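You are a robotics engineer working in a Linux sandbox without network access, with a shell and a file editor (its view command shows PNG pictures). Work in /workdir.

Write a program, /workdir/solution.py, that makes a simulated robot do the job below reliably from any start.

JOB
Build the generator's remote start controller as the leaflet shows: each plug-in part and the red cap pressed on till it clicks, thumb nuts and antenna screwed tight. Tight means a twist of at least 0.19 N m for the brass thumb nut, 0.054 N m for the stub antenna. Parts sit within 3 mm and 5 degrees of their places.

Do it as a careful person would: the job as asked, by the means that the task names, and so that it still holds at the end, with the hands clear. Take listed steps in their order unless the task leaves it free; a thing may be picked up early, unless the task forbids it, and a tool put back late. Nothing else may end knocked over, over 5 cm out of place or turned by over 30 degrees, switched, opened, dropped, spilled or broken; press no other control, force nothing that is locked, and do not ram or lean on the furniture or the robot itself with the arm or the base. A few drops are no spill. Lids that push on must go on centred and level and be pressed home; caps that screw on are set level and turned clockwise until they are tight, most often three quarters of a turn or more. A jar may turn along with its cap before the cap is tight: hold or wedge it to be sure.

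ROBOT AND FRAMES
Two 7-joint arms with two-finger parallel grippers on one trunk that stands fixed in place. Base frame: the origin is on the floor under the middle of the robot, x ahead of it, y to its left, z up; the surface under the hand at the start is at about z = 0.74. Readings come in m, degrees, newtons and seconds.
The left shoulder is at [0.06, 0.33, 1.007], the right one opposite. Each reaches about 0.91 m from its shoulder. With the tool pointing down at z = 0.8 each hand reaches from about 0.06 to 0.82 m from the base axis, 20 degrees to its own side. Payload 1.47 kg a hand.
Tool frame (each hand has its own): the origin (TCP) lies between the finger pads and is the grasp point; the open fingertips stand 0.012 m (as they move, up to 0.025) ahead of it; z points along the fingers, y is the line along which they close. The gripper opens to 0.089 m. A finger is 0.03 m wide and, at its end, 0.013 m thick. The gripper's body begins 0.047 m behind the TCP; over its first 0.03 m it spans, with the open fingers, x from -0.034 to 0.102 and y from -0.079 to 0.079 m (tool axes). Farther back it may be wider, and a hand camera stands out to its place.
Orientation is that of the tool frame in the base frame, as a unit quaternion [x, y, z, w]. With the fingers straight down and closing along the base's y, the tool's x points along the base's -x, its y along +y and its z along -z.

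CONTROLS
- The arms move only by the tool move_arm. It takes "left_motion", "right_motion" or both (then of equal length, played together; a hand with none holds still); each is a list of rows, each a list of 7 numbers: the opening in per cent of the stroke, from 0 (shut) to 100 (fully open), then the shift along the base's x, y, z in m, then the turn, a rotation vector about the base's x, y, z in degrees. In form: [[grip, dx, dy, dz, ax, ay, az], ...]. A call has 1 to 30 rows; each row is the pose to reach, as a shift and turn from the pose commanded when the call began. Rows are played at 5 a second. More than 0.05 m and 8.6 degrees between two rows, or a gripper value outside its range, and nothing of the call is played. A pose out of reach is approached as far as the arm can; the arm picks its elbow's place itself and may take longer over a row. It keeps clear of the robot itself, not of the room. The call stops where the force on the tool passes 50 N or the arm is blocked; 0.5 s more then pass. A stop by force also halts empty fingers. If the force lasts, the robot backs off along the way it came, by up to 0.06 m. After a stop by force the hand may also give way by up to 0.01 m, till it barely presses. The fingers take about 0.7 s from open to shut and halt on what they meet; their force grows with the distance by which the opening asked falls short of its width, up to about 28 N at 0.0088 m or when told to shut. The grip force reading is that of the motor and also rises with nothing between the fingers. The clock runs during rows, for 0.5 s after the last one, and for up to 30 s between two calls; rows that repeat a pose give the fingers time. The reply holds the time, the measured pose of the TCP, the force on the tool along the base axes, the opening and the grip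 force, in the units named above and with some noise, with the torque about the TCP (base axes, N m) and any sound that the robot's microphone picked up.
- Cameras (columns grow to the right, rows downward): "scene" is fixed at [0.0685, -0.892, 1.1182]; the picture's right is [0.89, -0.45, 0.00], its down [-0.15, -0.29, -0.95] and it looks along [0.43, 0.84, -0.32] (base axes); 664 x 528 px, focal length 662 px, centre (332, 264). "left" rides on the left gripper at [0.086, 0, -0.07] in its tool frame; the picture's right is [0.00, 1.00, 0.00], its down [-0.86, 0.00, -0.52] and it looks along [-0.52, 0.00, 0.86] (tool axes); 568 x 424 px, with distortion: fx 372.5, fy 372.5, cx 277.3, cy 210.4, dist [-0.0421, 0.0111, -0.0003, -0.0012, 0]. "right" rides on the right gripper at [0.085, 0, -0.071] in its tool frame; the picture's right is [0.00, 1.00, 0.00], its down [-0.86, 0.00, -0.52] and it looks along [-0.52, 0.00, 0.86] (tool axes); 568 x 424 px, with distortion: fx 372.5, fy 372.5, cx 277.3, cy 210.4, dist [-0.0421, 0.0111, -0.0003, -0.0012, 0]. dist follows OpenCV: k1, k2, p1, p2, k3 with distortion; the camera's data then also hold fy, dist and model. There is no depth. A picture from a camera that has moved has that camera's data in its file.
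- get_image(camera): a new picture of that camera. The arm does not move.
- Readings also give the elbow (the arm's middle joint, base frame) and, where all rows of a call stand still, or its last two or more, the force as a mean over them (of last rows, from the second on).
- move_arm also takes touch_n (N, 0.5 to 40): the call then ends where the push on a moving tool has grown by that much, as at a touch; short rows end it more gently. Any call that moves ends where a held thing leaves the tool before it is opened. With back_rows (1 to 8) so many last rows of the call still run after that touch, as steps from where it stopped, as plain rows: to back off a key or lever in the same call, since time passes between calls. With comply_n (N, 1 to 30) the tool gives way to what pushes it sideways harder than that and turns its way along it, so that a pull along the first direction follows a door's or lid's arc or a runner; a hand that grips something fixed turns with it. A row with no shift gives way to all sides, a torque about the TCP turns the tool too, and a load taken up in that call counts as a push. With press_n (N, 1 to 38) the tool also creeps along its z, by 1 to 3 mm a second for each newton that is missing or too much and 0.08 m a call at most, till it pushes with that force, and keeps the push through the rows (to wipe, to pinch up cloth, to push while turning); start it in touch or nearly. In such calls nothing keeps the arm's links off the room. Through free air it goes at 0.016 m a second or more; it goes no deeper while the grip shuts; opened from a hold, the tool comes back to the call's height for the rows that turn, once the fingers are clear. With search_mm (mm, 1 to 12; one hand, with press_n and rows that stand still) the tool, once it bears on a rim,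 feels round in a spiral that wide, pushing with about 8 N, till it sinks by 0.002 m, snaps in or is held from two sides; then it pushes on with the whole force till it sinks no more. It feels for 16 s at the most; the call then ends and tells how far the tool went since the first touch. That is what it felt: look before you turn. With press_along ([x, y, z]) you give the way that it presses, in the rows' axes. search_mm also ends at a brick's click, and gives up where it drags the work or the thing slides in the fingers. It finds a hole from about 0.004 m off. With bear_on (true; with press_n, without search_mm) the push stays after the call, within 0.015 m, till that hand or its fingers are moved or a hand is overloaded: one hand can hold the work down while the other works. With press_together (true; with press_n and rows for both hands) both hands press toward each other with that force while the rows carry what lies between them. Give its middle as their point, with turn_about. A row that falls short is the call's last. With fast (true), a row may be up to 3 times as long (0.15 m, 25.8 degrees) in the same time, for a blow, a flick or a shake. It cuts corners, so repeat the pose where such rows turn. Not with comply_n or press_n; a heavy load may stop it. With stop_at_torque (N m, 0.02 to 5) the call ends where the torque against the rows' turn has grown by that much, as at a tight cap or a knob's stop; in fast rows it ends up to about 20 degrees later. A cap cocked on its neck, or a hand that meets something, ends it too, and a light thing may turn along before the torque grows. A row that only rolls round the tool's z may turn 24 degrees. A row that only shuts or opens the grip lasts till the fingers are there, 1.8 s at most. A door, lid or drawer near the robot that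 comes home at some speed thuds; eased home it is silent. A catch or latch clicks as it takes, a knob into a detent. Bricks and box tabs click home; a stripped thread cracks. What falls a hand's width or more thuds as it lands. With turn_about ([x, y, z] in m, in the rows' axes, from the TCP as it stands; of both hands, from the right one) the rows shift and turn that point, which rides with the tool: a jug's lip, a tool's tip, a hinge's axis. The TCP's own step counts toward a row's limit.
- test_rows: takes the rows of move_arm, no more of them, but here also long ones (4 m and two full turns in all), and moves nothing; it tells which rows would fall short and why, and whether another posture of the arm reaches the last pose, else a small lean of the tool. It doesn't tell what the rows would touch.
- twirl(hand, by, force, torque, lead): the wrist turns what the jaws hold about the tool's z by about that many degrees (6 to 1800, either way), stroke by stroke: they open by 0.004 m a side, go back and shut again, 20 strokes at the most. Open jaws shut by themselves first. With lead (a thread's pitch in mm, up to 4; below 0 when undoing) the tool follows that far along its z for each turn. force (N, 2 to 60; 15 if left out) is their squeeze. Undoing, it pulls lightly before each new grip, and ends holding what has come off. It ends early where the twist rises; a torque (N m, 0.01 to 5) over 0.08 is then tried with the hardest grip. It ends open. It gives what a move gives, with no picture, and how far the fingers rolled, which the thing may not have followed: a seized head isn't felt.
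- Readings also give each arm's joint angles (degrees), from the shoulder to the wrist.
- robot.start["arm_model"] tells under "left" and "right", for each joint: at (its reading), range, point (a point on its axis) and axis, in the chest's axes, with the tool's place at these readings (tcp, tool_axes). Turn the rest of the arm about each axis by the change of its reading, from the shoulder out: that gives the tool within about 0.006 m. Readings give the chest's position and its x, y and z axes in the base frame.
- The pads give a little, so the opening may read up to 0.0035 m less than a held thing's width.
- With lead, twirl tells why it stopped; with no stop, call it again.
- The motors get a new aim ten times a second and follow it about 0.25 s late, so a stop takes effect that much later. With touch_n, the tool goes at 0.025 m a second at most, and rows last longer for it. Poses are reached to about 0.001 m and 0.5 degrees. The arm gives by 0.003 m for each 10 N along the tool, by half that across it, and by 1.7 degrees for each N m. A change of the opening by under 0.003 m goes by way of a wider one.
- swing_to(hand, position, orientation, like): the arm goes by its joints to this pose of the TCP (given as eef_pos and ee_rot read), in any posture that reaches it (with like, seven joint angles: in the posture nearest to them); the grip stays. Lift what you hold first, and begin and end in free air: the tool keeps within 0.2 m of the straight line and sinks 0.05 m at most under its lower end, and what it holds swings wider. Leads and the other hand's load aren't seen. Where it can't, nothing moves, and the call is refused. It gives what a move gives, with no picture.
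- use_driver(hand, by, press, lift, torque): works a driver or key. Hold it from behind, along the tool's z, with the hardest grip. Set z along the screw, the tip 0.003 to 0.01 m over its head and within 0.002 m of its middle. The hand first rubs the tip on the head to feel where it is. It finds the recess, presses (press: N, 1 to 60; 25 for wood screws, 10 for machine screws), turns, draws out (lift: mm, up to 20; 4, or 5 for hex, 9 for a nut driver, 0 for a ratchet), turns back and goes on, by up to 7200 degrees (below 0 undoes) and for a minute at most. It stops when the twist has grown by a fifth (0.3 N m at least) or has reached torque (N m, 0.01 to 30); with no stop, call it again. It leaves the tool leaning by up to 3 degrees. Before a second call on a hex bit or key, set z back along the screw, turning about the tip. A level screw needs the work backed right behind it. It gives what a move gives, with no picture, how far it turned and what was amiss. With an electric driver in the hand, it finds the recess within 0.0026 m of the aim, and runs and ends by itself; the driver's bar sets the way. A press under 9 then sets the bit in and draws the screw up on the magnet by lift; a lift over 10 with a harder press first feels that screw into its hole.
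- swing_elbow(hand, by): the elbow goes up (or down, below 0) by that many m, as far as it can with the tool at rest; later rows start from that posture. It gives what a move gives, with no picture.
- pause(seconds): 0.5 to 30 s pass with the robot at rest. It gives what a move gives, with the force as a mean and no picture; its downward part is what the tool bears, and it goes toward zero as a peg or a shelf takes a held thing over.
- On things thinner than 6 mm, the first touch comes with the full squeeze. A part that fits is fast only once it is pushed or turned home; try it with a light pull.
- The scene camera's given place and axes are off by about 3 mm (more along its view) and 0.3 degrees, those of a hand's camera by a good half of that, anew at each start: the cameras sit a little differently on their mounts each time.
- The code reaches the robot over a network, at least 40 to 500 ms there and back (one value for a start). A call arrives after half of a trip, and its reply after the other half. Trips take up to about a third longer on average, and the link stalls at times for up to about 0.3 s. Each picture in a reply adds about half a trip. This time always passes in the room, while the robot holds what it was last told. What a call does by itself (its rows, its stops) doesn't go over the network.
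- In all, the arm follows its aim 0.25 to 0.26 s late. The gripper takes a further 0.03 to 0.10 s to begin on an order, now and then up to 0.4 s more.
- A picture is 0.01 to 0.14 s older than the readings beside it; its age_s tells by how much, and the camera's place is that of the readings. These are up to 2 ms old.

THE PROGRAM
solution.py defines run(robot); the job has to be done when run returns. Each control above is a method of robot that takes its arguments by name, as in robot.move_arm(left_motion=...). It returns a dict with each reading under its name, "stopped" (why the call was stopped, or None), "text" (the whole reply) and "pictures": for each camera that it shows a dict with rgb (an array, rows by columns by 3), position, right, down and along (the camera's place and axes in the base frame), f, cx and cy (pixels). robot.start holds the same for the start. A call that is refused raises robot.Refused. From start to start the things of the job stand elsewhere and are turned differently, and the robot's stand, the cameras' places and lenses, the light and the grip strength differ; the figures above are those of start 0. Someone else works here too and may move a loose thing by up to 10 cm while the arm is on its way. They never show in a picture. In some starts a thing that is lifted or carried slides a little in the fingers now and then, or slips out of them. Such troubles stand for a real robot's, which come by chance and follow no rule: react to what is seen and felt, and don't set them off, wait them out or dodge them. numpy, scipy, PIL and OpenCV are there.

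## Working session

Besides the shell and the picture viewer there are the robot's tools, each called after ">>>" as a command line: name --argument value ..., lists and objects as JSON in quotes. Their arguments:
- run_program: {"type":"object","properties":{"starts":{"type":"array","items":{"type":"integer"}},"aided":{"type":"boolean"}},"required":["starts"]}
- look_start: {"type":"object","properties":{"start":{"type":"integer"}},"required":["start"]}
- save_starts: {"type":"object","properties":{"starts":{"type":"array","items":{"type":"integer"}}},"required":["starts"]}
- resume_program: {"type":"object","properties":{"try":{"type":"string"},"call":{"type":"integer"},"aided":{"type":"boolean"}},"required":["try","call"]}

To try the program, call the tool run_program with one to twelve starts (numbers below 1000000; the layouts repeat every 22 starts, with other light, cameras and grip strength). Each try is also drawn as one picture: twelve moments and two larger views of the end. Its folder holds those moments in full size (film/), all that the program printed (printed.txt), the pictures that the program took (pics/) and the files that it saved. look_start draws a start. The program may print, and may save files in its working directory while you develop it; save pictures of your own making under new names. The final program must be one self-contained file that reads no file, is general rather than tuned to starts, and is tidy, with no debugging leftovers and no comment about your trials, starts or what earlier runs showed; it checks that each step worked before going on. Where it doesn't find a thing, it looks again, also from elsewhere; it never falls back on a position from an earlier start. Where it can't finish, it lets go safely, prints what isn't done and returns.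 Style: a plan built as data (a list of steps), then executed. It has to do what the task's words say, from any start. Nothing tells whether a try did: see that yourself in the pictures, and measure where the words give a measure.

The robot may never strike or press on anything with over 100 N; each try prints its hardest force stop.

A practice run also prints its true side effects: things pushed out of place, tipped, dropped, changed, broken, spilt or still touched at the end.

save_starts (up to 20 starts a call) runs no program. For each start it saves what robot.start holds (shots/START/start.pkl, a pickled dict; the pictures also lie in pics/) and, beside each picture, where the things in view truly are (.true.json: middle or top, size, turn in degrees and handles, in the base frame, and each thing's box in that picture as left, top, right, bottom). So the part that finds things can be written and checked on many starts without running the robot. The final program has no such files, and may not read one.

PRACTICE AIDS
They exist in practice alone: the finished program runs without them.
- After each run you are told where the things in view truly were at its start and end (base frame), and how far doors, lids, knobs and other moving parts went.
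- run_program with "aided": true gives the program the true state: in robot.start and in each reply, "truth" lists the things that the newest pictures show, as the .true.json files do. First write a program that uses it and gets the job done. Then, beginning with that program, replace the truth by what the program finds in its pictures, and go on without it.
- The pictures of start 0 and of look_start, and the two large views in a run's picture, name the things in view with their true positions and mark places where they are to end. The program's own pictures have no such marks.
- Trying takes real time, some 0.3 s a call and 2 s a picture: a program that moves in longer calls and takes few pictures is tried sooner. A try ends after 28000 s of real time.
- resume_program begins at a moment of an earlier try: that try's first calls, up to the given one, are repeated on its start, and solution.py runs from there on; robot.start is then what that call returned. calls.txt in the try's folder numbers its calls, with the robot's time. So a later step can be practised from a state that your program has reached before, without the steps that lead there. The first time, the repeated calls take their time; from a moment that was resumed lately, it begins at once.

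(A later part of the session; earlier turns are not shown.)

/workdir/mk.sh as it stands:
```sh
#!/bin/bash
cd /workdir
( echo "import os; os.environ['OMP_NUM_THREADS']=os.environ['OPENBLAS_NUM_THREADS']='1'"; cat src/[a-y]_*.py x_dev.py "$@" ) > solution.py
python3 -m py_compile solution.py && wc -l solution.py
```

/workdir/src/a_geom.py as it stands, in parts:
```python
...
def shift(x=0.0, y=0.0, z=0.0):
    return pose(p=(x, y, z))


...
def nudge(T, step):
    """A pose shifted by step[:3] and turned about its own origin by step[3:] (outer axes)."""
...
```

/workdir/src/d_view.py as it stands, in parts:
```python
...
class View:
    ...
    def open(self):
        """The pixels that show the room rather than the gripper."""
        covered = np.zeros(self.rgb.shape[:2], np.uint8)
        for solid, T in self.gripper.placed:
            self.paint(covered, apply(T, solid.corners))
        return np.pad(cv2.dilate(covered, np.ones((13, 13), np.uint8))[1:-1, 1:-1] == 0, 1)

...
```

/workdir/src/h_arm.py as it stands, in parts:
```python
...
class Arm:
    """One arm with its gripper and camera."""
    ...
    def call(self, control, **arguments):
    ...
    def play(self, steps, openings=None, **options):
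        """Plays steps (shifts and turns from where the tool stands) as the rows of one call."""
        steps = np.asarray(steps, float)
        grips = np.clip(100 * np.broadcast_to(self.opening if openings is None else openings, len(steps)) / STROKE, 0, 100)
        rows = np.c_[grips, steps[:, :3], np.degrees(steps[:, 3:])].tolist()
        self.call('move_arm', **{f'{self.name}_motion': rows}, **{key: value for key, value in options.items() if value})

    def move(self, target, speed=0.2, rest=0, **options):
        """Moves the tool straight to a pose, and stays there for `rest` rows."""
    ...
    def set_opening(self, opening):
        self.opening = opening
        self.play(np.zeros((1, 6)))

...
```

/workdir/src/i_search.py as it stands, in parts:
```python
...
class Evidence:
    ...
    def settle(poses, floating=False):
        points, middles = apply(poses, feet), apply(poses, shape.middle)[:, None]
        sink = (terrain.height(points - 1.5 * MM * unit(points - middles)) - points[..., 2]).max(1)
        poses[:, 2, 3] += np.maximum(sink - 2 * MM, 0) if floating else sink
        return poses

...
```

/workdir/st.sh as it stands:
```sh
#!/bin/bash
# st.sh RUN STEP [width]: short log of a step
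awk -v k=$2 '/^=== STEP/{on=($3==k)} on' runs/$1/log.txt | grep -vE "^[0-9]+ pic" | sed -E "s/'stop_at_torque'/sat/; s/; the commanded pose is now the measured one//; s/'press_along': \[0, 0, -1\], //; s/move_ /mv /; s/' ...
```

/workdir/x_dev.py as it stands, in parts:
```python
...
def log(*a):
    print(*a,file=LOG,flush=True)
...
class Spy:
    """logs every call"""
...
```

>>> run_program --starts '[140,143,144,145]' --aided true

```text
start 140: the program ran to its end; ended at 1018 s after 365 calls; force stops 0; side effects: none; picture: runs/025_start140/film.png
truly, at the start (base frame, m): circuit board middle [0.456, 0.31, 0.755], turned -96.0 degrees; clear cover middle [0.707, -0.043, 0.785], turned -94.0 degrees; cube relay middle [0.6, -0.506, 0.76], turned -28.0 degrees; cube relay middle [0.415, -0.204, 0.772], turned -148.0 degrees; cube relay middle [0.534, -0.552, 0.76], turned 141.0 degrees; cube relay middle [0.462, -0.178, 0.772], turned 85.0 degrees; yellow blade fuse middle [0.7, -0.253, 0.744], turned 145.0 degrees; green blade fuse middle [0.366, -0.266, 0.744], turned -82.0 degrees; red blade fuse middle [0.756, -0.351, 0.744], turned 58.0 degrees; blue blade fuse middle [0.672, -0.427, 0.744], turned -83.0 degrees; green terminal block middle [0.383, -0.317, 0.753], turned 17.0 degrees; orange terminal block middle [0.66, -0.363, 0.753], turned 122.0 degrees; blue wireless module middle [0.48, -0.24, 0.754], turned 92.0 degrees; red timer module middle [0.478, -0.529, 0.75], turned 63.0 degrees; stub antenna middle [0.705, 0.361, 0.8], turned -87.0 degrees; red mushroom cap middle [0.541, 0.105, 0.764], turned -179.0 degrees
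truly, at the end (base frame, m): circuit board middle [0.456, 0.31, 0.755], turned -96.0 degrees; clear cover middle [0.495, -0.05, 0.803], turned -90.0 degrees; cube relay middle [0.6, -0.506, 0.76], turned -28.0 degrees; cube relay middle [0.415, -0.204, 0.772], turned -148.0 degrees; cube relay middle [0.534, -0.552, 0.76], turned 141.0 degrees; cube relay middle [0.472, -0.445, 0.78], turned 0.0 degrees; yellow blade fuse middle [0.7, -0.253, 0.744], turned 145.0 degrees; green blade fuse middle [0.366, -0.266, 0.744], turned -82.0 degrees; red blade fuse middle [0.756, -0.351, 0.744], turned 58.0 degrees; blue blade fuse middle [0.672, -0.427, 0.744], turned -83.0 degrees; green terminal block middle [0.383, -0.317, 0.753], turned 17.0 degrees; orange terminal block middle [0.66, -0.363, 0.753], turned 122.0 degrees; blue wireless module middle [0.472, -0.305, 0.77], turned -160.0 degrees; red timer module middle [0.478, -0.529, 0.75], turned 63.0 degrees; stub antenna middle [0.545, -0.13, 0.874], turned -115.0 degrees; red mushroom cap middle [0.45, 0.025, 0.845], turned 23.0 degrees
ALL DONE

start 143: the program ran to its end; ended at 2986 s after 1163 calls; force stops 0; side effects: none; picture: runs/025_start143/film.png
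truly, at the start (base frame, m): circuit board middle [0.49, 0.305, 0.755], turned -83.0 degrees; clear cover middle [0.764, -0.003, 0.785], turned -93.0 degrees; cube relay middle [0.636, -0.247, 0.773], turned -180.0 degrees; cube relay middle [0.756, -0.244, 0.76], turned 70.0 degrees; cube relay middle [0.737, -0.304, 0.76], turned -46.0 degrees; cube relay middle [0.48, -0.128, 0.772], turned -102.0 degrees; yellow blade fuse middle [0.424, -0.205, 0.744], turned 108.0 degrees; green blade fuse middle [0.563, -0.186, 0.749], turned 91.0 degrees; red blade fuse middle [0.771, -0.423, 0.744], turned -176.0 degrees; blue blade fuse middle [0.457, -0.468, 0.744], turned -89.0 degrees; green terminal block middle [0.432, -0.485, 0.753], turned -128.0 degrees; orange terminal block middle [0.577, -0.149, 0.765], turned 23.0 degrees; blue wireless module middle [0.429, -0.046, 0.755], turned 2.0 degrees; red timer module middle [0.597, -0.45, 0.754], turned 95.0 degrees; stub antenna middle [0.723, 0.383, 0.8], turned -77.0 degrees; red mushroom cap middle [0.767, 0.24, 0.77], turned -115.0 degrees
truly, at the end (base frame, m): circuit board middle [0.546, 0.001, 0.783], turned -90.0 degrees; clear cover middle [0.544, -0.001, 0.803], turned -90.0 degrees; cube relay middle [0.591, -0.066, 0.798], turned -90.0 degrees; cube relay middle [0.591, 0.022, 0.798], turned 90.0 degrees; cube relay middle [0.591, -0.021, 0.798], turned 90.0 degrees; cube relay middle [0.592, 0.067, 0.798], turned 90.0 degrees; yellow blade fuse middle [0.546, 0.059, 0.79], turned -90.0 degrees; green blade fuse middle [0.546, 0.034, 0.79], turned 90.0 degrees; red blade fuse middle [0.546, -0.032, 0.791], turned 90.0 degrees; blue blade fuse middle [0.546, -0.057, 0.79], turned -90.0 degrees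; green terminal block middle [0.498, 0.067, 0.79], turned -91.0 degrees; orange terminal block middle [0.498, 0.025, 0.79], turned -90.0 degrees; blue wireless module middle [0.498, -0.02, 0.789], turned -90.0 degrees; red timer module middle [0.497, -0.065, 0.788], turned -90.0 degrees; stub antenna middle [0.594, -0.081, 0.874], turned -18.0 degrees; red mushroom cap middle [0.499, 0.074, 0.845], turned 7.0 degrees
clear cover: the clear cover did not find its seat
clear cover: the clear cover is not where it was
stub antenna: the stub antenna is not where it was
ALL DONE

start 144: the program ran to its end; ended at 2848 s after 1047 calls; force stops 0; side effects: none; picture: runs/025_start144/film.png
truly, at the start (base frame, m): circuit board middle [0.419, 0.301, 0.755], turned 109.0 degrees; clear cover middle [0.682, -0.081, 0.785], turned -90.0 degrees; cube relay middle [0.497, -0.298, 0.76], turned -179.0 degrees; cube relay middle [0.585, -0.427, 0.76], turned -5.0 degrees; cube relay middle [0.388, -0.23, 0.772], turned -2.0 degrees; cube relay middle [0.542, -0.602, 0.751], turned 167.0 degrees; yellow blade fuse middle [0.732, -0.425, 0.744], turned -126.0 degrees; green blade fuse middle [0.301, -0.407, 0.744], turned -10.0 degrees; red blade fuse middle [0.704, -0.318, 0.744], turned -73.0 degrees; blue blade fuse middle [0.329, -0.25, 0.75], turned 0.0 degrees; green terminal block middle [0.321, -0.047, 0.753], turned 23.0 degrees; orange terminal block middle [0.651, -0.38, 0.753], turned -102.0 degrees; blue wireless module middle [0.516, -0.557, 0.75], turned 90.0 degrees; red timer module middle [0.429, -0.564, 0.75], turned 177.0 degrees; stub antenna middle [0.625, 0.275, 0.8], turned -90.0 degrees; red mushroom cap middle [0.516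, -0.173, 0.77], turned -157.0 degrees
truly, at the end (base frame, m): circuit board middle [0.446, -0.1, 0.783], turned -90.0 degrees; clear cover middle [0.446, -0.099, 0.803], turned -90.0 degrees; cube relay middle [0.492, -0.034, 0.798], turned 90.0 degrees; cube relay middle [0.491, -0.122, 0.798], turned -90.0 degrees; cube relay middle [0.491, -0.078, 0.798], turned 90.0 degrees; cube relay middle [0.492, -0.166, 0.798], turned 90.0 degrees; yellow blade fuse middle [0.446, -0.042, 0.79], turned -90.0 degrees; green blade fuse middle [0.446, -0.067, 0.79], turned 90.0 degrees; red blade fuse middle [0.446, -0.133, 0.79], turned 90.0 degrees; blue blade fuse middle [0.446, -0.158, 0.79], turned 90.0 degrees; green terminal block middle [0.398, -0.034, 0.79], turned -90.0 degrees; orange terminal block middle [0.398, -0.076, 0.79], turned -90.0 degrees; blue wireless module middle [0.397, -0.121, 0.788], turned -90.0 degrees; red timer module middle [0.397, -0.166, 0.789], turned -90.0 degrees; stub antenna middle [0.496, -0.179, 0.874], turned -148.0 degrees; red mushroom cap middle [0.401, -0.024, 0.845], turned -114.0 degrees
ALL DONE

start 145: the program ran to its end; ended at 3398 s after 1253 calls; force stops 0; side effects: none; picture: runs/025_start145/film.png
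truly, at the start (base frame, m): circuit board middle [0.454, 0.236, 0.755], turned -80.0 degrees; clear cover middle [0.73, -0.098, 0.785], turned -87.0 degrees; cube relay middle [0.668, -0.464, 0.76], turned 29.0 degrees; cube relay middle [0.498, -0.581, 0.76], turned -32.0 degrees; cube relay middle [0.444, -0.238, 0.772], turned 15.0 degrees; cube relay middle [0.749, -0.314, 0.76], turned 121.0 degrees; yellow blade fuse middle [0.517, -0.287, 0.749], turned 89.0 degrees; green blade fuse middle [0.794, -0.349, 0.744], turned -88.0 degrees; red blade fuse middle [0.561, -0.576, 0.744], turned -2.0 degrees; blue blade fuse middle [0.378, -0.448, 0.744], turned 85.0 degrees; green terminal block middle [0.397, -0.565, 0.753], turned 155.0 degrees; orange terminal block middle [0.712, -0.401, 0.753], turned -38.0 degrees; blue wireless module middle [0.659, -0.566, 0.75], turned -170.0 degrees; red timer module middle [0.384, -0.29, 0.75], turned -110.0 degrees; stub antenna middle [0.69, 0.294, 0.8], turned -93.0 degrees; red mushroom cap middle [0.594, 0.059, 0.764], turned -90.0 degrees
truly, at the end (base frame, m): circuit board middle [0.495, -0.101, 0.783], turned -90.0 degrees; clear cover middle [0.494, -0.1, 0.803], turned -90.0 degrees; cube relay middle [0.542, -0.122, 0.798], turned -90.0 degrees; cube relay middle [0.542, -0.166, 0.798], turned -90.0 degrees; cube relay middle [0.542, -0.034, 0.798], turned -90.0 degrees; cube relay middle [0.541, -0.078, 0.797], turned 90.0 degrees; yellow blade fuse middle [0.495, -0.043, 0.79], turned 90.0 degrees; green blade fuse middle [0.496, -0.068, 0.791], turned 90.0 degrees; red blade fuse middle [0.496, -0.134, 0.79], turned 90.0 degrees; blue blade fuse middle [0.496, -0.159, 0.79], turned 90.0 degrees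; green terminal block middle [0.447, -0.035, 0.79], turned -90.0 degrees; orange terminal block middle [0.447, -0.077, 0.79], turned -89.0 degrees; blue wireless module middle [0.447, -0.122, 0.788], turned -90.0 degrees; red timer module middle [0.448, -0.167, 0.788], turned -90.0 degrees; stub antenna middle [0.544, -0.18, 0.874], turned -135.0 degrees; red mushroom cap middle [0.449, -0.025, 0.845], turned -49.0 degrees
blue blade fuse: the fingers did not close on the blue blade fuse as they should
blue blade fuse: the fingers did not close on the blue blade fuse as they should
brass thumb nut: the brass thumb nut is not where it was
brass thumb nut: the brass thumb nut could not be laid so as to be gripped
ALL DONE
```

```bash
cd /workdir; cat t19.py; python3 t19.py 025_start143 025_start144 025_start145 2>&1 | cut -c1-400; for r in 025_start140 025_start143 025_start144; do ./st.sh $r 19 150 | grep -E "twirl|TORQ|RISE|RECOV|HEIGHT"| sed -E 's/ p \[.*\] g / g /'; echo; done; ./st.sh 025_start140 16 200 | grep -E "twirl|TORQ|RISE|RECOV|HEIGHT"| sed -E 's/ p \[.*\] g / g /'
```

```text
exec(open('dev.py').read())
for r in sys.argv[1:]:
    last={}; board=None
    for f in sorted(glob.glob(f'/workdir/runs/{r}/d_*.pkl')):
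        d=pickle.load(open(f,'rb'))
        for t in d['truth'] or ():
            if t['name']=='circuit board' and t['centre'][2]>0.775 and t['centre'][2]<0.785: board=t
            if 0.78<t['centre'][2]<0.803 and t['name'] not in('circuit board','clear cover','brass thumb nut') and board:
                p=(np.array(t['centre'])-board['centre'])*1e3; p=rot(Z,-board['yaw'])@p
                if abs(p[0])<100 and abs(p[1])<70: last[(t['name'][:12],round(p[0]/20))]=(p.round(1),t['tilt'],round(t['yaw']-board['yaw'],1),f[-13:-4])
    print(r,board and (board['centre'],board['yaw'],board['tilt']))
    for k,v in sorted(last.items()): print('   ',k[0],*v)
025_start143 ([0.546, 0.001, 0.783], -90.0, 0)
    blue blade f [58. -0.  7.] 0 0.0 1131_hold
    blue wireles [ 21. -48.   6.] 2 0.0 1131_hold
    cube relay [-66.  46.  15.] 1 180.0 1131_hold
    cube relay [-21.  45.  15.] 2 180.0 1131_hold
    cube relay [22. 45. 15.] 2 180.0 1131_hold
    cube relay [67. 45. 15.] 2 0.0 1131_hold
    green blade  [-33.   0.   7.] 0 180.0 1131_hold
    green termin [-66. -48.   7.] 0 -1.0 1131_hold
    orange termi [-24. -48.   7.] 0 0.0 1131_hold
    red blade fu [33. -0.  8.] 2 180.0 1131_hold
    red timer mo [ 66. -49.   5.] 0 0.0 1131_hold
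    yellow blade [-58.   0.   7.] 0 0.0 1131_hold
025_start144 ([0.446, -0.1, 0.783], -90.0, 0)
    blue blade f [58. -0.  7.] 0 180.0 1014_hold
    blue wireles [ 21. -49.   5.] 1 0.0 1014_hold
    cube relay [-66.  46.  15.] 1 180.0 1014_hold
    cube relay [-22.  45.  15.] 1 180.0 1014_hold
    cube relay [22. 45. 15.] 3 0.0 1014_hold
    cube relay [66. 46. 15.] 3 180.0 1014_hold
    green blade  [-33.   0.   7.] 0 180.0 1014_hold
    green termin [-66. -48.   7.] 0 0.0 1014_hold
    orange termi [-24. -48.   7.] 0 0.0 1014_hold
    red blade fu [33. -0.  7.] 0 180.0 1014_hold
    red timer mo [ 66. -49.   6.] 0 0.0 1014_hold
    yellow blade [-58.   0.   7.] 0 0.0 1014_hold
025_start145 ([0.495, -0.101, 0.783], -90.0, 0)
    blue blade f [58.  1.  7.] 0 180.0 1222_hold
    blue wireles [ 21. -48.   5.] 1 0.0 1222_hold
    cube relay [-67.  47.  15.] 1 0.0 1222_hold
    cube relay [-23.  46.  14.] 0 180.0 1222_hold
    cube relay [21. 47. 15.] 1 0.0 1222_hold
    cube relay [65. 47. 15.] 1 0.0 1222_hold
    green blade  [-33.   1.   8.] 2 180.0 1222_hold
    green termin [-66. -48.   7.] 0 0.0 1222_hold
    orange termi [-24. -48.   7.] 0 1.0 1222_hold
    red blade fu [33.  1.  7.] 0 180.0 1222_hold
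    red timer mo [ 66. -47.   5.] 1 0.0 1222_hold
    yellow blade [-58.   0.   7.] 1 180.0 1222_hold
HEIGHT 7.3 off [-0.1 -0.5]
HEIGHT 0.9 off [ 0.3 -0.9]
339 twirl l 928.8 {by: 720 force: 15 torque: 0.085 lead: 0.7} g 15.7 0 rolled: 720 strokes: 
353 twirl l 974.9 {by: 720 force: 15 torque: 0.06 lead: 0.7} g 14.8 0 rolled: 344.0 strokes: 5
356 twirl l 986.7 {by: 720 force: 15 torque: 0.06 lead: 0.7} g 14.8 0.1 rolled: 3.0 stro
359 twirl l 999.2 {by: 30 force: 15 torque: 0.085 lead: 0.7} g 14.8 0 rolled: 2.0 strokes:
362 twirl l 1012.2 {by: 30 force: 15 torque: 0.085 lead: 0.7} g 14.8 0.1 rolled: 2.0 strokes
RECOVER None

RECOVER the stub antenna is not where it was
HEIGHT 7.9 off [-0.3  0.5]
HEIGHT 2.1 off [-2.3 -1.3]
1137 twirl l 2893.3 {by: 720 force: 15 torque: 0.085 lead: 0.7} g 17.0 0 rolled: 720 stro
1151 twirl l 2939.1 {by: 720 force: 15 torque: 0.06 lead: 0.7} g 14.7 0 rolled: 339.0 strokes:
1154 twirl l 2954.4 {by: 720 force: 15 torque: 0.06 lead: 0.7} g 14.7 0 rolled: 2.0 strokes: 
1157 twirl l 2967.5 {by: 30 force: 15 torque: 0.085 lead: 0.7} g 14.7 0.1 rolled: 2.0 strokes
1160 twirl l 2981.0 {by: 30 force: 15 torque: 0.085 lead: 0.7} g 14.7 0.1 rolled: 2.0 stroke
RECOVER None

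HEIGHT 6.9 off [-0.4  0.6]
HEIGHT 1.2 off [1.9 0.5]
1021 twirl l 2757.0 {by: 720 force: 15 torque: 0.085 lead: 0.7} g 15.3 0.3 rolled: 720 s
1035 twirl l 2804.6 {by: 720 force: 15 torque: 0.06 lead: 0.7} g 14.8 0 rolled: 344.0 strokes: 5 RO
1038 twirl l 2816.9 {by: 720 force: 15 torque: 0.06 lead: 0.7} g 14.8 0 rolled: 1.0 strokes
1041 twirl l 2829.4 {by: 30 force: 15 torque: 0.085 lead: 0.7} g 14.8 0.1 rolled: 2.0 strokes
1044 twirl l 2842.7 {by: 30 force: 15 torque: 0.085 lead: 0.7} g 14.8 0 rolled: 2.0 stro
RECOVER None

HEIGHT 14.2 off [-0.4 -0.6]
HEIGHT 4.2 off [-0.6  0.8]
244 twirl r 577.8 {by: 42 force: 15 torque: 0.2} g 37.6 0.1 rolled: 42.0 strokes: 1
268 mv r 695.1 {sat: 0.1 n: 28 to: [33 0 0 0 0 0 0.0]} g 24.7 12.8 STOP24: TORQ
271 twirl r 709.9 {by: 42 force: 15 torque: 0.2} g 38.6 0.1 rolled: 18.0 strokes: 2 ROSE
274 twirl r 726.2 {by: 42 force: 15 torque: 0.2} g 38.1 0.1 rolled: 42.0 strokes: 2
276 mv r 728.6 {sat: 0.1 n: 28 to: [33 0 0 0 0 0 0.0]} g 25.1 12.7 STOP3: TORQ
279 twirl r 741.7 {by: 42 force: 15 torque: 0.2} g 38.0 0 rolled: 0 strokes: 2 ROSE
282 twirl r 756.4 {by: 30 force: 15 torque: 0.27} g 38.1 0.1 rolled: 30 strokes: 2
285 twirl r 765.0 {by: 30 force: 15 torque: 0.27} g 38.2 0.1 rolled: 30 strokes: 1
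```

```bash
cd /workdir; ./st.sh 025_start143 15 170 | grep -vE "swing|n: 1 to: \[[0-9]+ 0 0 0 0" | sed -E 's/ T \[[^]]*\]//' | head -75
```

```text
=== STEP 15 clear cover cpu 501
INSPECT clear cover at [764.0 -4.0 785.0] tilt 0 moved 0.6 support 0.64 cpu 1 TRUTH d [0.2 -0.7 -0.4] tilt 0/0 yaw -93/-93
TAKE clear cover left tilt 20 20 firm 0.99 slack 0.006 width 0.068 goal [544.9 0.76 760.0] 0
THERE True 0.31 TRUTH d [0.2 -0.7 -0.4] tilt 0/0 yaw -93/-93
822 mv l 2021.5 {n: 2 to: [90 0.4 -0.8 -24.5 0.2 0 -0.2]} p [758.0 -3.9 855.4] F [1.3 0.5 -0.8] g 79.5 0.1
823 mv l 2022.4 {n: 1 to: [90 -0.3 0.6 -0.5 0.1 0.1 0.3]} p [757.6 -3.5 854.8] F [-0.4 0.1 -0.4] g 79.5 0.0
824 mv l 2023.2 {n: 1 to: [90 0.1 0.2 0.1 -0.3 0.1 -0.3]} p [757.4 -3.8 855.8] F [-0.2 0.5 0.1] g 79.5 0.0
825 mv l 2024.9 {touch_n: 5 n: 5 to: [90 0.3 0.5 -20.9 0.2 -0.1 0.3]} p [758.0 -3.2 834.4] F [-0.1 -0.8 -0.2] g 79.5 0.1
827 mv l 2029.1 {touch_n: 15 n: 2 to: [0 0 0 45.0 0 0 0.0]} p [758.2 -2.8 878.5] F [1.4 -0.1 -3.5] g 70.2 27.9
829 mv l 2032.4 {n: 1 to: [0 -0.3 -0.3 -30.1 0 0 0.2]} p [538.0 1.0 928.8] F [0.7 0.3 -4.7] g 70.2 27.7
830 mv l 2033.4 {n: 2 to: [0 0.8 -0.2 -11.4 0 0 -0.3]} p [538.8 0.2 917.6] F [-0.4 0.2 -3.3] g 70.2 27.8
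HOLD [-1.4 -1.0 0.4 -0.5 0.5 0.0] 7618 0.8 0.23 TRUTH d [1.1 -1.3 -0.2] tilt 1/0 yaw -90/-90
832 mv l 2040.3 {touch_n: 8 n: 4 to: [0 -1.6 1.4 -41.3 -0.4 -0.5 0.1]} p [537.2 1.5 876.0] F [-0.4 0 -2.4] g 70.2 27.5
833 mv l 2041.2 {touch_n: 8 n: 1 to: [0 -0.3 0.7 0.2 0.1 -0.1 0.0]} p [537.3 1.4 876.2] F [0.1 -0.4 -3.2] g 70.2 27.8
834 mv l 2042.0 {touch_n: 8 n: 1 to: [0 -0.4 0.8 0 0.2 -0.1 0.0]} p [536.8 2.7 876.4] F [0.2 -0.6 -3.2] g 70.2 27.9
835 mv l 2043.7 {touch_n: 3.5 n: 10 to: [0 0.1 -0.5 -27.2 -0.4 -0.1 0.0]} p [536.3 2.8 870.2] F [-1.7 1.6 0.3] g 70.2 27.6 STOP5: TOUCH; 
HEIGHT 18.0 off [-0.4  1.3]
836 mv l 2046.7 {press_n: 10 search_mm: 4 n: 2 to: [0 0 0 0 0 0 0.0]} p [535.8 5.7 861.2] F [-0.1 0.2 -1.3] g 70.2 27.7 went: [-0.0012 0.003 -0.009] STO
HEIGHT 9.5 off [-0.  -3.9]
838 mv l 2048.8 {n: 3 to: [0 0 0 45.0 0 0 0.0]} p [535.2 6.0 906.3] F [0.1 0.8 -3.2] g 70.2 27.9
840 mv l 2051.1 {n: 2 to: [0 -0.3 -0.5 -11.3 0 -0.2 0.2]} p [536.4 1.2 917.9] F [0.1 0.4 -3.9] g 70.2 28.2
HOLD [-0.8 0.9 1.4 -0.2 1.5 0.7] 7618 0.9 0.24 TRUTH d [3.5 -0.2 -1.8] tilt 1/1 yaw -90/-90
842 mv l 2056.4 {touch_n: 8 n: 4 to: [0 -1.6 0.1 -40.7 -0.1 -1.2 0.4]} p [534.9 1.1 878.0] F [-0.7 0.1 -3.2] g 70.2 28.0
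843 mv l 2058.0 {touch_n: 8 n: 1 to: [0 -0.5 0.4 -1.0 -0.4 -0.1 -0.1]} p [534.2 1.5 876.7] F [0.2 -0.9 -3.5] g 70.2 27.8
844 mv l 2059.7 {touch_n: 3.5 n: 9 to: [0 0.2 0 -26.7 0.2 0.2 -0.1]} p [534.4 0.3 867.6] F [1.2 -2.3 -2.3] g 70.2 27.9 STOP5: TOUCH; 
HEIGHT 14.6 off [ 0.5 -0.7]
845 mv l 2063.4 {press_n: 10 search_mm: 4 n: 2 to: [0 0 0 0 0 0 0.0]} p [534.8 -3.9 861.2] F [-0.1 -2.0 -2.5] g 70.2 28.1 went: [0.0006 -0.0038 -0.00
HEIGHT 8.2 off [ 0.1 -0.7]
847 mv l 2065.5 {n: 3 to: [0 0 0 45.0 0 0 0.0]} p [535.0 -4.2 906.5] F [-0.1 0.1 -2.6] g 70.2 28.1
849 mv l 2067.7 {n: 2 to: [0 0.2 -0.1 -11.9 -0.2 -0.1 -0.2]} p [533.5 1.1 918.1] F [0.2 0.4 -2.9] g 70.2 28.2
HOLD [-0.5 0.2 0.4 0.3 -0.2 -0.2] 7567 0.9 0.24 TRUTH d [4.7 -0.8 -1.5] tilt 1/1 yaw -90/-89
851 mv l 2072.9 {touch_n: 8 n: 4 to: [0 0.5 0 -40.8 0.6 0.3 0.3]} p [534.7 1.0 877.1] F [0.3 0.3 -4.2] g 70.2 28.2
852 mv l 2073.8 {touch_n: 8 n: 1 to: [0 -0.7 0.1 0.2 0 -0.1 0.0]} p [533.9 1.3 877.0] F [0.4 0 -3.9] g 70.2 27.9
853 mv l 2075.7 {touch_n: 3.5 n: 9 to: [0 0.1 -0.2 -26.7 0 -0.1 0.0]} p [533.8 -0.8 866.7] F [0.4 -1.7 -3.3] g 70.2 28.0 STOP6: TOUCH; 
HEIGHT 13.4 off [-0.2 -1. ]
854 mv l 2081.6 {press_n: 10 search_mm: 4 n: 2 to: [0 0 0 0 0 0 0.0]} p [534.6 -4.1 861.2] F [0.4 -2.3 -2.0] g 70.2 28.2 went: [0.0006 -0.0034 -0.0053] S
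HEIGHT 8.1 off [ 1.4 -1.5]
856 mv l 2083.7 {n: 3 to: [0 0 0 45.0 0 0 0.0]} p [534.2 -4.1 905.7] F [-0.1 0.7 -3.5] g 70.2 27.9
RECOVER the clear cover did not find its seat
857 mv l 2085.0 {n: 3 to: [0 0 0 45.0 0 0 0.0]} p [533.9 -4.6 951.4] F [-0.7 0.7 -3.3] g 70.2 28.1
859 mv l 2088.0 {n: 1 to: [0 -0.1 0.6 -30.1 0.2 0 -0.1]} p [753.9 -2.6 872.7] F [0.1 0 -1.0] g 70.2 27.6
HOLD [-0.6 0.2 0.1 -0.3 -0.6 0.2] 7567 0.5 0.22 TRUTH d [4.5 -0.9 -2.0] tilt 1/2 yaw -93/-92
861 mv l 2094.7 {touch_n: 2 n: 17 to: [0 1.2 -0.3 -39.2 -0.6 0.5 0.1]} p [754.1 -3.5 835.3] F [0.1 0.1 -1.0] g 70.2 27.4 STOP17: TOUCH; 
RELEASE clear cover [764.77 -4.61 740.03 -0.15 0.13 -93.48]
863 mv l 2097.8 {n: 3 to: [86 0 0 45.0 0 0 0.0]} p [754.1 -2.8 879.4] F [0.4 -0.8 0.4] g 75.7 0.1
INSPECT clear cover at [763.0 -4.0 785.0] tilt 0.2 moved 2.2 support 0.41 cpu 1 TRUTH d [2.8 -1.0 -0.3] tilt 0/0 yaw -93/-92
TAKE clear cover left tilt 20 20 firm 0.99 slack 0.006 width 0.068 goal [544.9 0.76 760.0] 0
THERE False 0.14 TRUTH d [2.8 -1.0 -0.3] tilt 0/0 yaw -93/-92
RECOVER the clear cover is not where it was
875 mv l 2126.7 {n: 3 to: [90 0 0 45.0 0 0 0.0]} p [757.2 -3.9 924.2] F [0 -0.7 -0.6] g 79.7 0.0
INSPECT clear cover at [760 -4.0 785.0] tilt 0 moved 0.5 support 0.63 cpu 1 TRUTH d [0.1 -0.7 -0.3] tilt 0/0 yaw -93/-92
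TAKE clear cover right tilt 20 20 firm 0.99 slack 0.006 width 0.068 goal [544.9 0.76 760.0] 0
THERE True 0.34 TRUTH d [0.1 -0.7 -0.3] tilt 0/0 yaw -93/-92
892 mv r 2163.3 {n: 2 to: [90 0.6 0 -24.4 0.1 -0.1 0.0]} p [753.8 -3.8 856.1] F [-0.9 -0.2 0.3] g 80.2 0.0
893 mv r 2164.1 {n: 1 to: [90 -0.1 0.4 -1.2 0 0.1 0.1]} p [753.9 -2.8 854.3] F [0.4 -0.2 -0.5] g 80.2 0.0
894 mv r 2165.0 {n: 1 to: [90 -0.2 -0.6 0.6 0 0 0.1]} p [753.7 -3.8 854.8] F [-1.1 -0.1 -1.4] g 80.2 0.1
895 mv r 2166.4 {touch_n: 5 n: 4 to: [90 0 0.4 -19.9 0 0.1 0.1]} p [753.5 -2.5 835.1] F [-1.0 -0.4 0.5] g 80.2 0.0
897 mv r 2170.5 {touch_n: 15 n: 2 to: [0 0 0 45.0 0 0 0.0]} p [753.3 -2.8 880.1] F [0.2 1.2 -3.8] g 69.8 27.6
899 mv r 2173.8 {n: 1 to: [0 0.7 -0.2 -30.1 -0.2 -0.1 -0.1]} p [538.7 0.8 930.5] F [0 -0.9 -3.7] g 69.8 28.2
900 mv r 2174.9 {n: 2 to: [0 -0.2 0 -12.4 0.1 -0.1 -0.1]} p [538.8 0.5 918.3] F [0 0.2 -2.4] g 69.8 27.9
HOLD [-1.0 0.7 0.2 0.3 0.1 0.2] 7686 0.8 0.23 TRUTH d [1.7 0.7 -0.5] tilt 0/0 yaw -91/-91
902 mv r 2179.9 {touch_n: 8 n: 4 to: [0 -0.9 -0.3 -40.9 0.4 -0.2 0.5]} p [537.9 0.7 876.3] F [1.2 0.2 -3.5] g 69.8 28.4
903 mv r 2180.8 {touch_n: 8 n: 1 to: [0 -0.4 -0.8 0.7 -0.3 0.1 -0.2]} p [538.0 0 878.1] F [0.5 0.6 -3.7] g 69.8 28.0
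904 mv r 2181.7 {touch_n: 8 n: 1 to: [0 -0.5 -0.1 -1.1 0.2 0.1 0.3]} p [536.9 -0.1 876.3] F [0.3 0.2 -3.4] g 69.8 28.0
905 mv r 2184.5 {touch_n: 3.5 n: 9 to: [0 0.6 0 -26.3 0.2 -0.1 -0.3]} p [537.9 -0.9 853.2] F [-0.1 0.3 -3.2] g 69.8 27.7 STOP9: TOUCH; 
HEIGHT 0.2 off [ 0.7 -1. ]
HEIGHT 0.2 off [ 0.7 -1. ]
RELEASE clear cover [545.63 -0.2 758.24 0.06 -0.24 -90.02]
907 mv r 2187.0 {n: 3 to: [85 0 0 45.0 0 0 0.0]} p [537.8 -0.7 898.6] F [0.6 0.2 0.9] g 75.6 0.0
INSPECT clear cover at [544.0 0 803.0] tilt 0 moved 1.0 support 0.48 cpu 1 TRUTH d [0.5 0.9 -0.4] tilt 0/0 yaw -90/-90
SAVED s15 call 914
```

```bash
cd /workdir; grep -h -A0 "HEIGHT\|=== STEP" runs/02[0125]*/log.txt | awk '/=== STEP/{if(on)print s; on=($3==0||$3==15); s=$3":"} /HEIGHT/{s=s" "$2} END{}' | sort | uniq | tr '\n' ';'; echo; grep -n "^28[3-6] " runs/025_start140/log.txt | cut -c1-200; tail -3 runs/025_start140/calls.txt; sed -n 284,287p runs/025_start140/calls.txt | cut -c1-200
cat > x_t7.py <<'EOF'
@guarded
def run(robot):
    spy=Spy(robot); st=pickle.load(open('/workdir/states/140_s15.pkl','rb')); spy.start=st['start']
    arm=Arm(spy,'right'); arm.call('pause',seconds=0.5); arm.opening=0.029
    tool=nudge(arm.tool,np.radians(30)*np.r_[0,0,0,Z]); arm.move(tool)
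    for dz,dx in ((0,0),(0,0),(-0.003,0),(-0.003,0),(0,0.002),(0.003,0),(0,0)):
        arm.set_opening(0.029); arm.settle(shift(z=dz)@tool@shift(dx)); arm.set_opening(0); out=[]
        for k in range(10):
            arm.play(np.radians(-4)*np.r_[0,0,0,Z][None]); out.append(arm.torque[2])
        log('SLIP',dz,dx,np.round(out,2),'mean',np.mean(out[2:]).round(3),arm.gap,arm.force)
    for force in (15,28,60):
      for tq in (0.2,0.24,0.27):
        arm.set_opening(0.029); arm.settle(tool); arm.call('twirl',hand='right',by=30,force=force,torque=tq); log('TW',force,tq,[l for l in arm.text.split('\n') if 'roll' in l or 'stop' in l])
EOF
./mk.sh x_t7.py
```

```text
0: 0.1 0.1;0: 0.2 0.2;0: 0.3 0.3;0: 0.4 0.4;0: 15.7 -2.7;0: 16.3 0.0;15: -0.1 -0.1;15: 0.0 0.0;15: 0.2 0.2;15: 0.7 0.7;15: 1.0 1.0;15: 1.1 1.1;15: 16.2 -1.0;15: 17.6 8.9 17.2 9.2 18.3 8.9 0.3 0.3;15: 18.0 9.5 14.6 8.2 13.4 8.1 0.2 0.2;
355:283 move_ r 757.4 {'n': 1, 'to': [33, 0.0, 0.0, 0.0, 0.0, 0.0, 0.0]} p [494.7, 98.7, 791.0] F [-0.7, 0.3, -0.2] T [0.01, 0.03, 0.03] g 28.7 0.1
356:284 move_ r 758.8 {'n': 4, 'to': [33, -0.1, -0.8, 0.4, 0.1, -0.1, 29.9]} p [494.6, 98.5, 791.3] F [-0.5, 0.5, -0.2] T [-0.04, -0.01, -0.01] g 28.7 0.0
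357:285 twirl r 765.0 {'by': 30, 'force': 15, 'torque': 0.27} p [493.6, 97.9, 791.5] F [-0.6, -0.5, 0.3] T [-0.01, -0.02, -0.01] g 38.2 0.1 fingers rolled: 30.0 strokes: 1
359:286 move_ r 766.0 {'n': 1, 'to': [33, 0.0, 0.0, 0.0, 0.0, 0.0, 0.0]} p [493.6, 97.9, 791.6] F [0.2, -0.2, -0.6] T [-0.01, -0.01, -0.01] g 30.1 0.1
363 1013.0 s move_arm
364 1014.2 s move_arm
365 1017.6 s swing_to
284 758.8 s move_arm
285 765.0 s twirl
286 766.0 s move_arm
287 767.2 s move_arm
2524 solution.py
```

>>> resume_program --try "025_start140" --call 285 --aided true

```text
start 140: the program ran to its end; ended at 981 s after 142 calls; force stops 0; side effects: none; picture: runs/026_start140/film.png
truly, at the start (base frame, m): circuit board middle [0.456, 0.31, 0.755], turned -96.0 degrees; clear cover middle [0.707, -0.043, 0.785], turned -94.0 degrees; cube relay middle [0.6, -0.506, 0.76], turned -28.0 degrees; cube relay middle [0.415, -0.204, 0.772], turned -148.0 degrees; cube relay middle [0.534, -0.552, 0.76], turned 141.0 degrees; cube relay middle [0.462, -0.178, 0.772], turned 85.0 degrees; yellow blade fuse middle [0.7, -0.253, 0.744], turned 145.0 degrees; green blade fuse middle [0.366, -0.266, 0.744], turned -82.0 degrees; red blade fuse middle [0.756, -0.351, 0.744], turned 58.0 degrees; blue blade fuse middle [0.672, -0.427, 0.744], turned -83.0 degrees; green terminal block middle [0.383, -0.317, 0.753], turned 17.0 degrees; orange terminal block middle [0.66, -0.363, 0.753], turned 122.0 degrees; blue wireless module middle [0.48, -0.24, 0.754], turned 92.0 degrees; red timer module middle [0.478, -0.529, 0.75], turned 63.0 degrees; stub antenna middle [0.705, 0.361, 0.8], turned -87.0 degrees; red mushroom cap middle [0.541, 0.105, 0.764], turned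 -179.0 degrees
truly, at the end (base frame, m): circuit board middle [0.456, 0.31, 0.755], turned -96.0 degrees; clear cover middle [0.495, -0.05, 0.803], turned -90.0 degrees; cube relay middle [0.6, -0.506, 0.76], turned -28.0 degrees; cube relay middle [0.415, -0.204, 0.772], turned -148.0 degrees; cube relay middle [0.534, -0.552, 0.76], turned 141.0 degrees; cube relay middle [0.472, -0.446, 0.78], turned 0.0 degrees; yellow blade fuse middle [0.7, -0.253, 0.744], turned 145.0 degrees; green blade fuse middle [0.366, -0.266, 0.744], turned -82.0 degrees; red blade fuse middle [0.756, -0.351, 0.744], turned 58.0 degrees; blue blade fuse middle [0.672, -0.427, 0.744], turned -83.0 degrees; green terminal block middle [0.383, -0.317, 0.753], turned 17.0 degrees; orange terminal block middle [0.66, -0.363, 0.753], turned 122.0 degrees; blue wireless module middle [0.472, -0.305, 0.77], turned -160.0 degrees; red timer module middle [0.478, -0.529, 0.75], turned 63.0 degrees; stub antenna middle [0.705, 0.361, 0.8], turned -87.0 degrees; red mushroom cap middle [0.554, -0.374, 0.772], turned 173.0 degrees
```

```bash
cd /workdir; grep -E "^(SLIP|TW)|Trace|Error" runs/026_start140/log.txt | cut -c1-200
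```

```text
SLIP 0 0 [ 0.29  0.2   0.12  0.11  0.07 -0.04  0.16  0.23  0.16  0.22] mean 0.129 0.0251 [ 3.6  0.7 -0.3]
SLIP 0 0 [ 0.3   0.21  0.13  0.14  0.03 -0.03  0.07  0.25  0.12  0.2 ] mean 0.114 0.0254 [ 5.1  0.7 -0.7]
SLIP -0.003 0 [0.28 0.21 0.21 0.16 0.12 0.07 0.09 0.14 0.31 0.21] mean 0.164 0.0253 [5.7 1.2 1. ]
SLIP -0.003 0 [0.23 0.21 0.21 0.14 0.14 0.07 0.04 0.14 0.3  0.26] mean 0.163 0.0253 [3.7 0.1 0. ]
SLIP 0 0.002 [ 0.21  0.28  0.19  0.16  0.14  0.07 -0.01  0.09  0.29  0.2 ] mean 0.141 0.0254 [ 1.2 -0.4  0.5]
SLIP 0.003 0 [0.15 0.18 0.16 0.2  0.15 0.07 0.04 0.01 0.17 0.3 ] mean 0.138 0.0247 [3.4 0.9 0.5]
SLIP 0 0 [0.16 0.16 0.28 0.14 0.18 0.15 0.04 0.05 0.2  0.3 ] mean 0.167 0.0247 [ 2.9  0.7 -0.1]
TW 15 0.2 ['fingers rolled: 2.0', 'stopped: the twist at the wrist rose to the torque asked for']
TW 15 0.24 ['fingers rolled: 2.0', 'stopped: the twist at the wrist rose to the torque asked for']
TW 15 0.27 ['fingers rolled: 30.0']
TW 28 0.2 ['fingers rolled: 1.0', 'stopped: the twist at the wrist rose to the torque asked for']
TW 28 0.24 ['fingers rolled: 2.0', 'stopped: the twist at the wrist rose to the torque asked for']
TW 28 0.27 ['fingers rolled: 30.0']
TW 60 0.2 ['fingers rolled: 2.0', 'stopped: the twist at the wrist rose to the torque asked for']
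TW 60 0.24 ['fingers rolled: 30.0']
TW 60 0.27 ['fingers rolled: 2.0', 'stopped: the twist at the wrist rose to the torque asked for']
```

```bash
cd /workdir; grep -nE "^(=== STEP|RECOVER|TAKE|INSPECT|RELEASE|THERE False)" runs/025_start145/log.txt | awk '/=== STEP/{s=$3} s==6||s==17||s==16' | cut -c1-170; ./st.sh 025_start145 6 170 | grep -B3 "^RECOVER" | sed -E 's/ T \[[^]]*\]//'; ./st.sh 025_start143 19 170 | grep -E "^(INSP|THERE|RECOV|TAKE)"
```

```text
511:=== STEP 6 blue blade fuse cpu 287
519:INSPECT blue blade fuse at [378.0, -448.0, 744.0] tilt 86.9 moved 0.2 support 0.6 cpu 10 TRUTH d [-0.3, 0.1, -0.4] tilt 87/87 yaw -96/85
520:TAKE blue blade fuse right tilt 0 0 firm 0.39 slack 0.006 width 0.041 goal [547.63, -349.75, 763.29] 87
531:RECOVER the fingers did not close on the blue blade fuse as they should
539:INSPECT blue blade fuse at [383.0, -452.0, 744.0] tilt 86.4 moved 9.1 support 0.64 cpu 5 TRUTH d [-0.6, 0.8, 0.3] tilt 86/87 yaw -97/111
540:TAKE blue blade fuse right tilt 0 0 firm 0.4 slack 0.006 width 0.04 goal [550.79, -359.73, 763.76] 86
550:RECOVER the fingers did not close on the blue blade fuse as they should
558:INSPECT blue blade fuse at [386.0, -460.0, 744.0] tilt 86.4 moved 8.4 support 0.66 cpu 5 TRUTH d [-0.5, 0.8, 0.1] tilt 86/87 yaw 97/91
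559:TAKE blue blade fuse right tilt 0 0 firm 0.7 slack 0.006 width 0.033 goal [552.32, -358.81, 763.39] 86
572:RELEASE blue blade fuse [551.95, -359.96, 763.55, -94.07, 43.62, 100.81]
581:INSPECT blue blade fuse at [549.0, -355.0, 764.0] tilt 86.8 moved 0.9 support 0.65 cpu 5 TRUTH d [-0.0, 0.8, -0.1] tilt 87/87 yaw -49/130
582:TAKE blue blade fuse right tilt 52 35 firm 0.64 slack 0.006 width 0.029 goal [494.29, -158.39, 784.2] 0
606:RELEASE blue blade fuse [496.42, -158.23, 780.18, 1.64, 0.45, -89.69]
928:=== STEP 16 brass thumb nut cpu 422
936:INSPECT brass thumb nut at [613.0, 394.0, 748.0] tilt 0.0 moved 0.8 support 0.55 cpu 3 
937:TAKE brass thumb nut left tilt 0 0 firm 1.68 slack 0.003 width 0.025 goal [493.58, 48.27, 768.5] 0
958:RELEASE brass thumb nut [495.52, 47.9, 767.35, 0.3, -0.26, -89.71]
1015:=== STEP 17 brass thumb nut cpu 428
1025:INSPECT brass thumb nut at [355.0, -105.0, 747.0] tilt 180.0 moved 1.1 support 0.63 cpu 5 
1026:TAKE brass thumb nut left tilt 60 30 firm 0.72 slack 0.006 width 0.025 goal [474.48, 335.37, 760.3] 90
1055:RELEASE brass thumb nut [474.6, 334.3, 756.52, -31.34, 85.93, 31.25]
1064:INSPECT brass thumb nut at [479.0, 338.0, 752.0] tilt 90.0 moved 4.5 support 0.34 cpu 5 
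1065:TAKE brass thumb nut left tilt 30 60 firm 1.24 slack 0.006 width 0.025 goal [480.0, 340.0, 740.0] 0
1069:THERE False 525 -0.9 0.34 
1070:RECOVER the brass thumb nut is not where it was
1084:INSPECT brass thumb nut at [479.0, 338.0, 752.0] tilt 90.0 moved 16.3 support 0.38 cpu 4 
1085:TAKE brass thumb nut left tilt 30 60 firm 1.24 slack 0.006 width 0.025 goal [480.0, 340.0, 740.0] 0
1104:RELEASE brass thumb nut [481.18, 338.77, 740.24, 0.24, -0.23, 60.37]
1114:INSPECT brass thumb nut at [481.0, 339.0, 747.0] tilt 0.0 moved 0.7 support 0.61 cpu 5 
1115:TAKE brass thumb nut left tilt 0 0 firm 1.68 slack 0.006 width 0.025 goal [480.0, 340.0, 740.0] 0
1128:RELEASE brass thumb nut [481.09, 340.13, 739.24, 0.09, -0.33, 0.35]
1137:INSPECT brass thumb nut at [482.0, 340.0, 747.0] tilt 0.0 moved 1.5 support 0.56 cpu 5 
1138:TAKE brass thumb nut left tilt 0 0 firm 1.68 slack 0.006 width 0.025 goal [480.0, 340.0, 740.0] 0
1153:RELEASE brass thumb nut [479.89, 339.62, 739.73, -0.16, -0.24, 39.91]
1162:INSPECT brass thumb nut at [479.0, 340.0, 747.0] tilt 0.0 moved 0.9 support 0.61 cpu 5 
1163:TAKE brass thumb nut left tilt 0 0 firm 1.68 slack 0.006 width 0.025 goal [480.0, 340.0, 740.0] 0
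1178:RELEASE brass thumb nut [480.27, 339.6, 739.87, 0.26, 0.18, 60.0]
1187:INSPECT brass thumb nut at [480.0, 339.0, 747.0] tilt 0.0 moved 0.6 support 0.58 cpu 5 
1188:TAKE brass thumb nut left tilt 0 0 firm 1.68 slack 0.006 width 0.025 goal [480.0, 340.0, 740.0] 0
1203:RELEASE brass thumb nut [480.45, 339.49, 739.29, -0.05, -0.11, 40.26]
1212:INSPECT brass thumb nut at [481.0, 340.0, 747.0] tilt 0.0 moved 1.1 support 0.6 cpu 5 
1213:TAKE brass thumb nut left tilt 0 0 firm 1.68 slack 0.006 width 0.025 goal [480.0, 340.0, 740.0] 0
1227:RELEASE brass thumb nut [480.7, 340.13, 739.7, 0.16, 0.38, 60.14]
1236:INSPECT brass thumb nut at [481.0, 341.0, 747.0] tilt 0.0 moved 0.7 support 0.58 cpu 5 
1237:TAKE brass thumb nut left tilt 0 0 firm 1.68 slack 0.006 width 0.025 goal [480.0, 340.0, 740.0] 0
1250:RELEASE brass thumb nut [480.61, 339.34, 739.86, 0.04, -0.55, 99.81]
1259:INSPECT brass thumb nut at [480.0, 339.0, 747.0] tilt 0.0 moved 0.8 support 0.58 cpu 3 
1260:TAKE brass thumb nut left tilt 0 0 firm 1.68 slack 0.006 width 0.025 goal [480.0, 340.0, 740.0] 0
1275:RELEASE brass thumb nut [481.01, 340.76, 739.92, 0.01, -0.16, 99.76]
1278:RECOVER the brass thumb nut could not be laid so as to be gripped
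1286:INSPECT brass thumb nut at [481.0, 341.0, 747.0] tilt 0.0 moved 0.6 support 0.57 cpu 5 
1287:TAKE brass thumb nut left tilt 0 0 firm 1.68 slack 0.006 width 0.025 goal [480.0, 340.0, 740.0] 0
1301:RELEASE brass thumb nut [480.3, 341.11, 740.03, 0.44, -0.04, -99.66]
1310:INSPECT brass thumb nut at [480.0, 341.0, 747.0] tilt 0.0 moved 0.4 support 0.61 cpu 5 
1311:TAKE brass thumb nut left tilt 10 10 firm 1.66 slack 0.006 width 0.025 goal [480.0, 340.0, 740.0] 0
1324:RELEASE brass thumb nut [480.94, 339.29, 740.21, 0.04, -0.24, 139.83]
1333:INSPECT brass thumb nut at [481.0, 339.0, 747.0] tilt 0.0 moved 0.6 support 0.57 cpu 5 
1334:TAKE brass thumb nut left tilt 10 10 firm 1.66 slack 0.006 width 0.025 goal [444.25, -90.22, 828.0] 0
1348:RELEASE brass thumb nut [445.92, -90.68, 827.9, -0.03, 0.5, 0.08]
1358:INSPECT brass thumb nut at [447.0, -90.0, 836.0] tilt 0.0 moved 1.2 support 0.54 cpu 5 
1359:TAKE brass thumb nut right tilt 0 0 firm 1.68 slack 0.006 width 0.025 goal [494.81, -247.73, 768.5] 0
1381:RELEASE brass thumb nut [494.95, -248.02, 768.32, 0.07, -0.26, -89.56]
421 mv r 1188.5 {touch_n: 5 n: 3 to: [60 -0.6 0.5 -10.6 0.2 0 -0.3]} p [367.2 -451.6 765.7] F [0 -0.2 0.7] g 52.7 0.1
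422 mv r 1190.2 {n: 1 to: [0 0 0 0 0 0 0.0]} p [368.5 -451.6 768.1] F [-0.4 0 6.6] g 23.0 20.5
423 mv r 1191.7 {n: 1 to: [60 0 0 0 0 0 0.0]} p [368.1 -451.3 768.0] F [-0.9 0.3 0.4] g 53.2 0.1
RECOVER the fingers did not close on the blue blade fuse as they should
--
436 mv r 1217.1 {touch_n: 5 n: 3 to: [58 0.3 0 -11.2 0 -0.2 -0.1]} p [378.3 -450.4 767.4] F [1.0 0.2 -0.7] g 52.0 0.0
437 mv r 1218.4 {n: 1 to: [0 0 0 0 0 0 0.0]} p [379.0 -451.2 769.0] F [0.2 0.3 4.1] g 22.0 21.1
438 mv r 1219.8 {n: 1 to: [58 0 0 0 0 0 0.0]} p [378.0 -450.7 767.0] F [1.0 -0.2 -0.8] g 52.4 0.0
RECOVER the fingers did not close on the blue blade fuse as they should
INSPECT stub antenna at [723.0 384.0 800.0] tilt 0 moved 0.5 support 0.47 cpu 5 TRUTH d [0.3 0.8 0.5] tilt 0/0 yaw 3/-77
TAKE stub antenna left tilt 0 0 firm 1.69 slack 0.006 width 0.01 goal [594.37 -80.19 833.0] 0
THERE False 586 2.8 0.06 TRUTH d [0.3 0.8 0.5] tilt 0/0 yaw 3/-77
RECOVER the stub antenna is not where it was
INSPECT stub antenna at [723.0 384.0 800.0] tilt 0 moved 0.3 support 0.46 cpu 5 TRUTH d [0 0.8 0.5] tilt 0/0 yaw 1/-77
TAKE stub antenna left tilt 0 0 firm 1.69 slack 0.006 width 0.01 goal [594.37 -80.19 833.0] 0
THERE True 512 3.1 0.23 TRUTH d [0 0.8 0.5] tilt 0/0 yaw 1/-77
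RECOVER None
```

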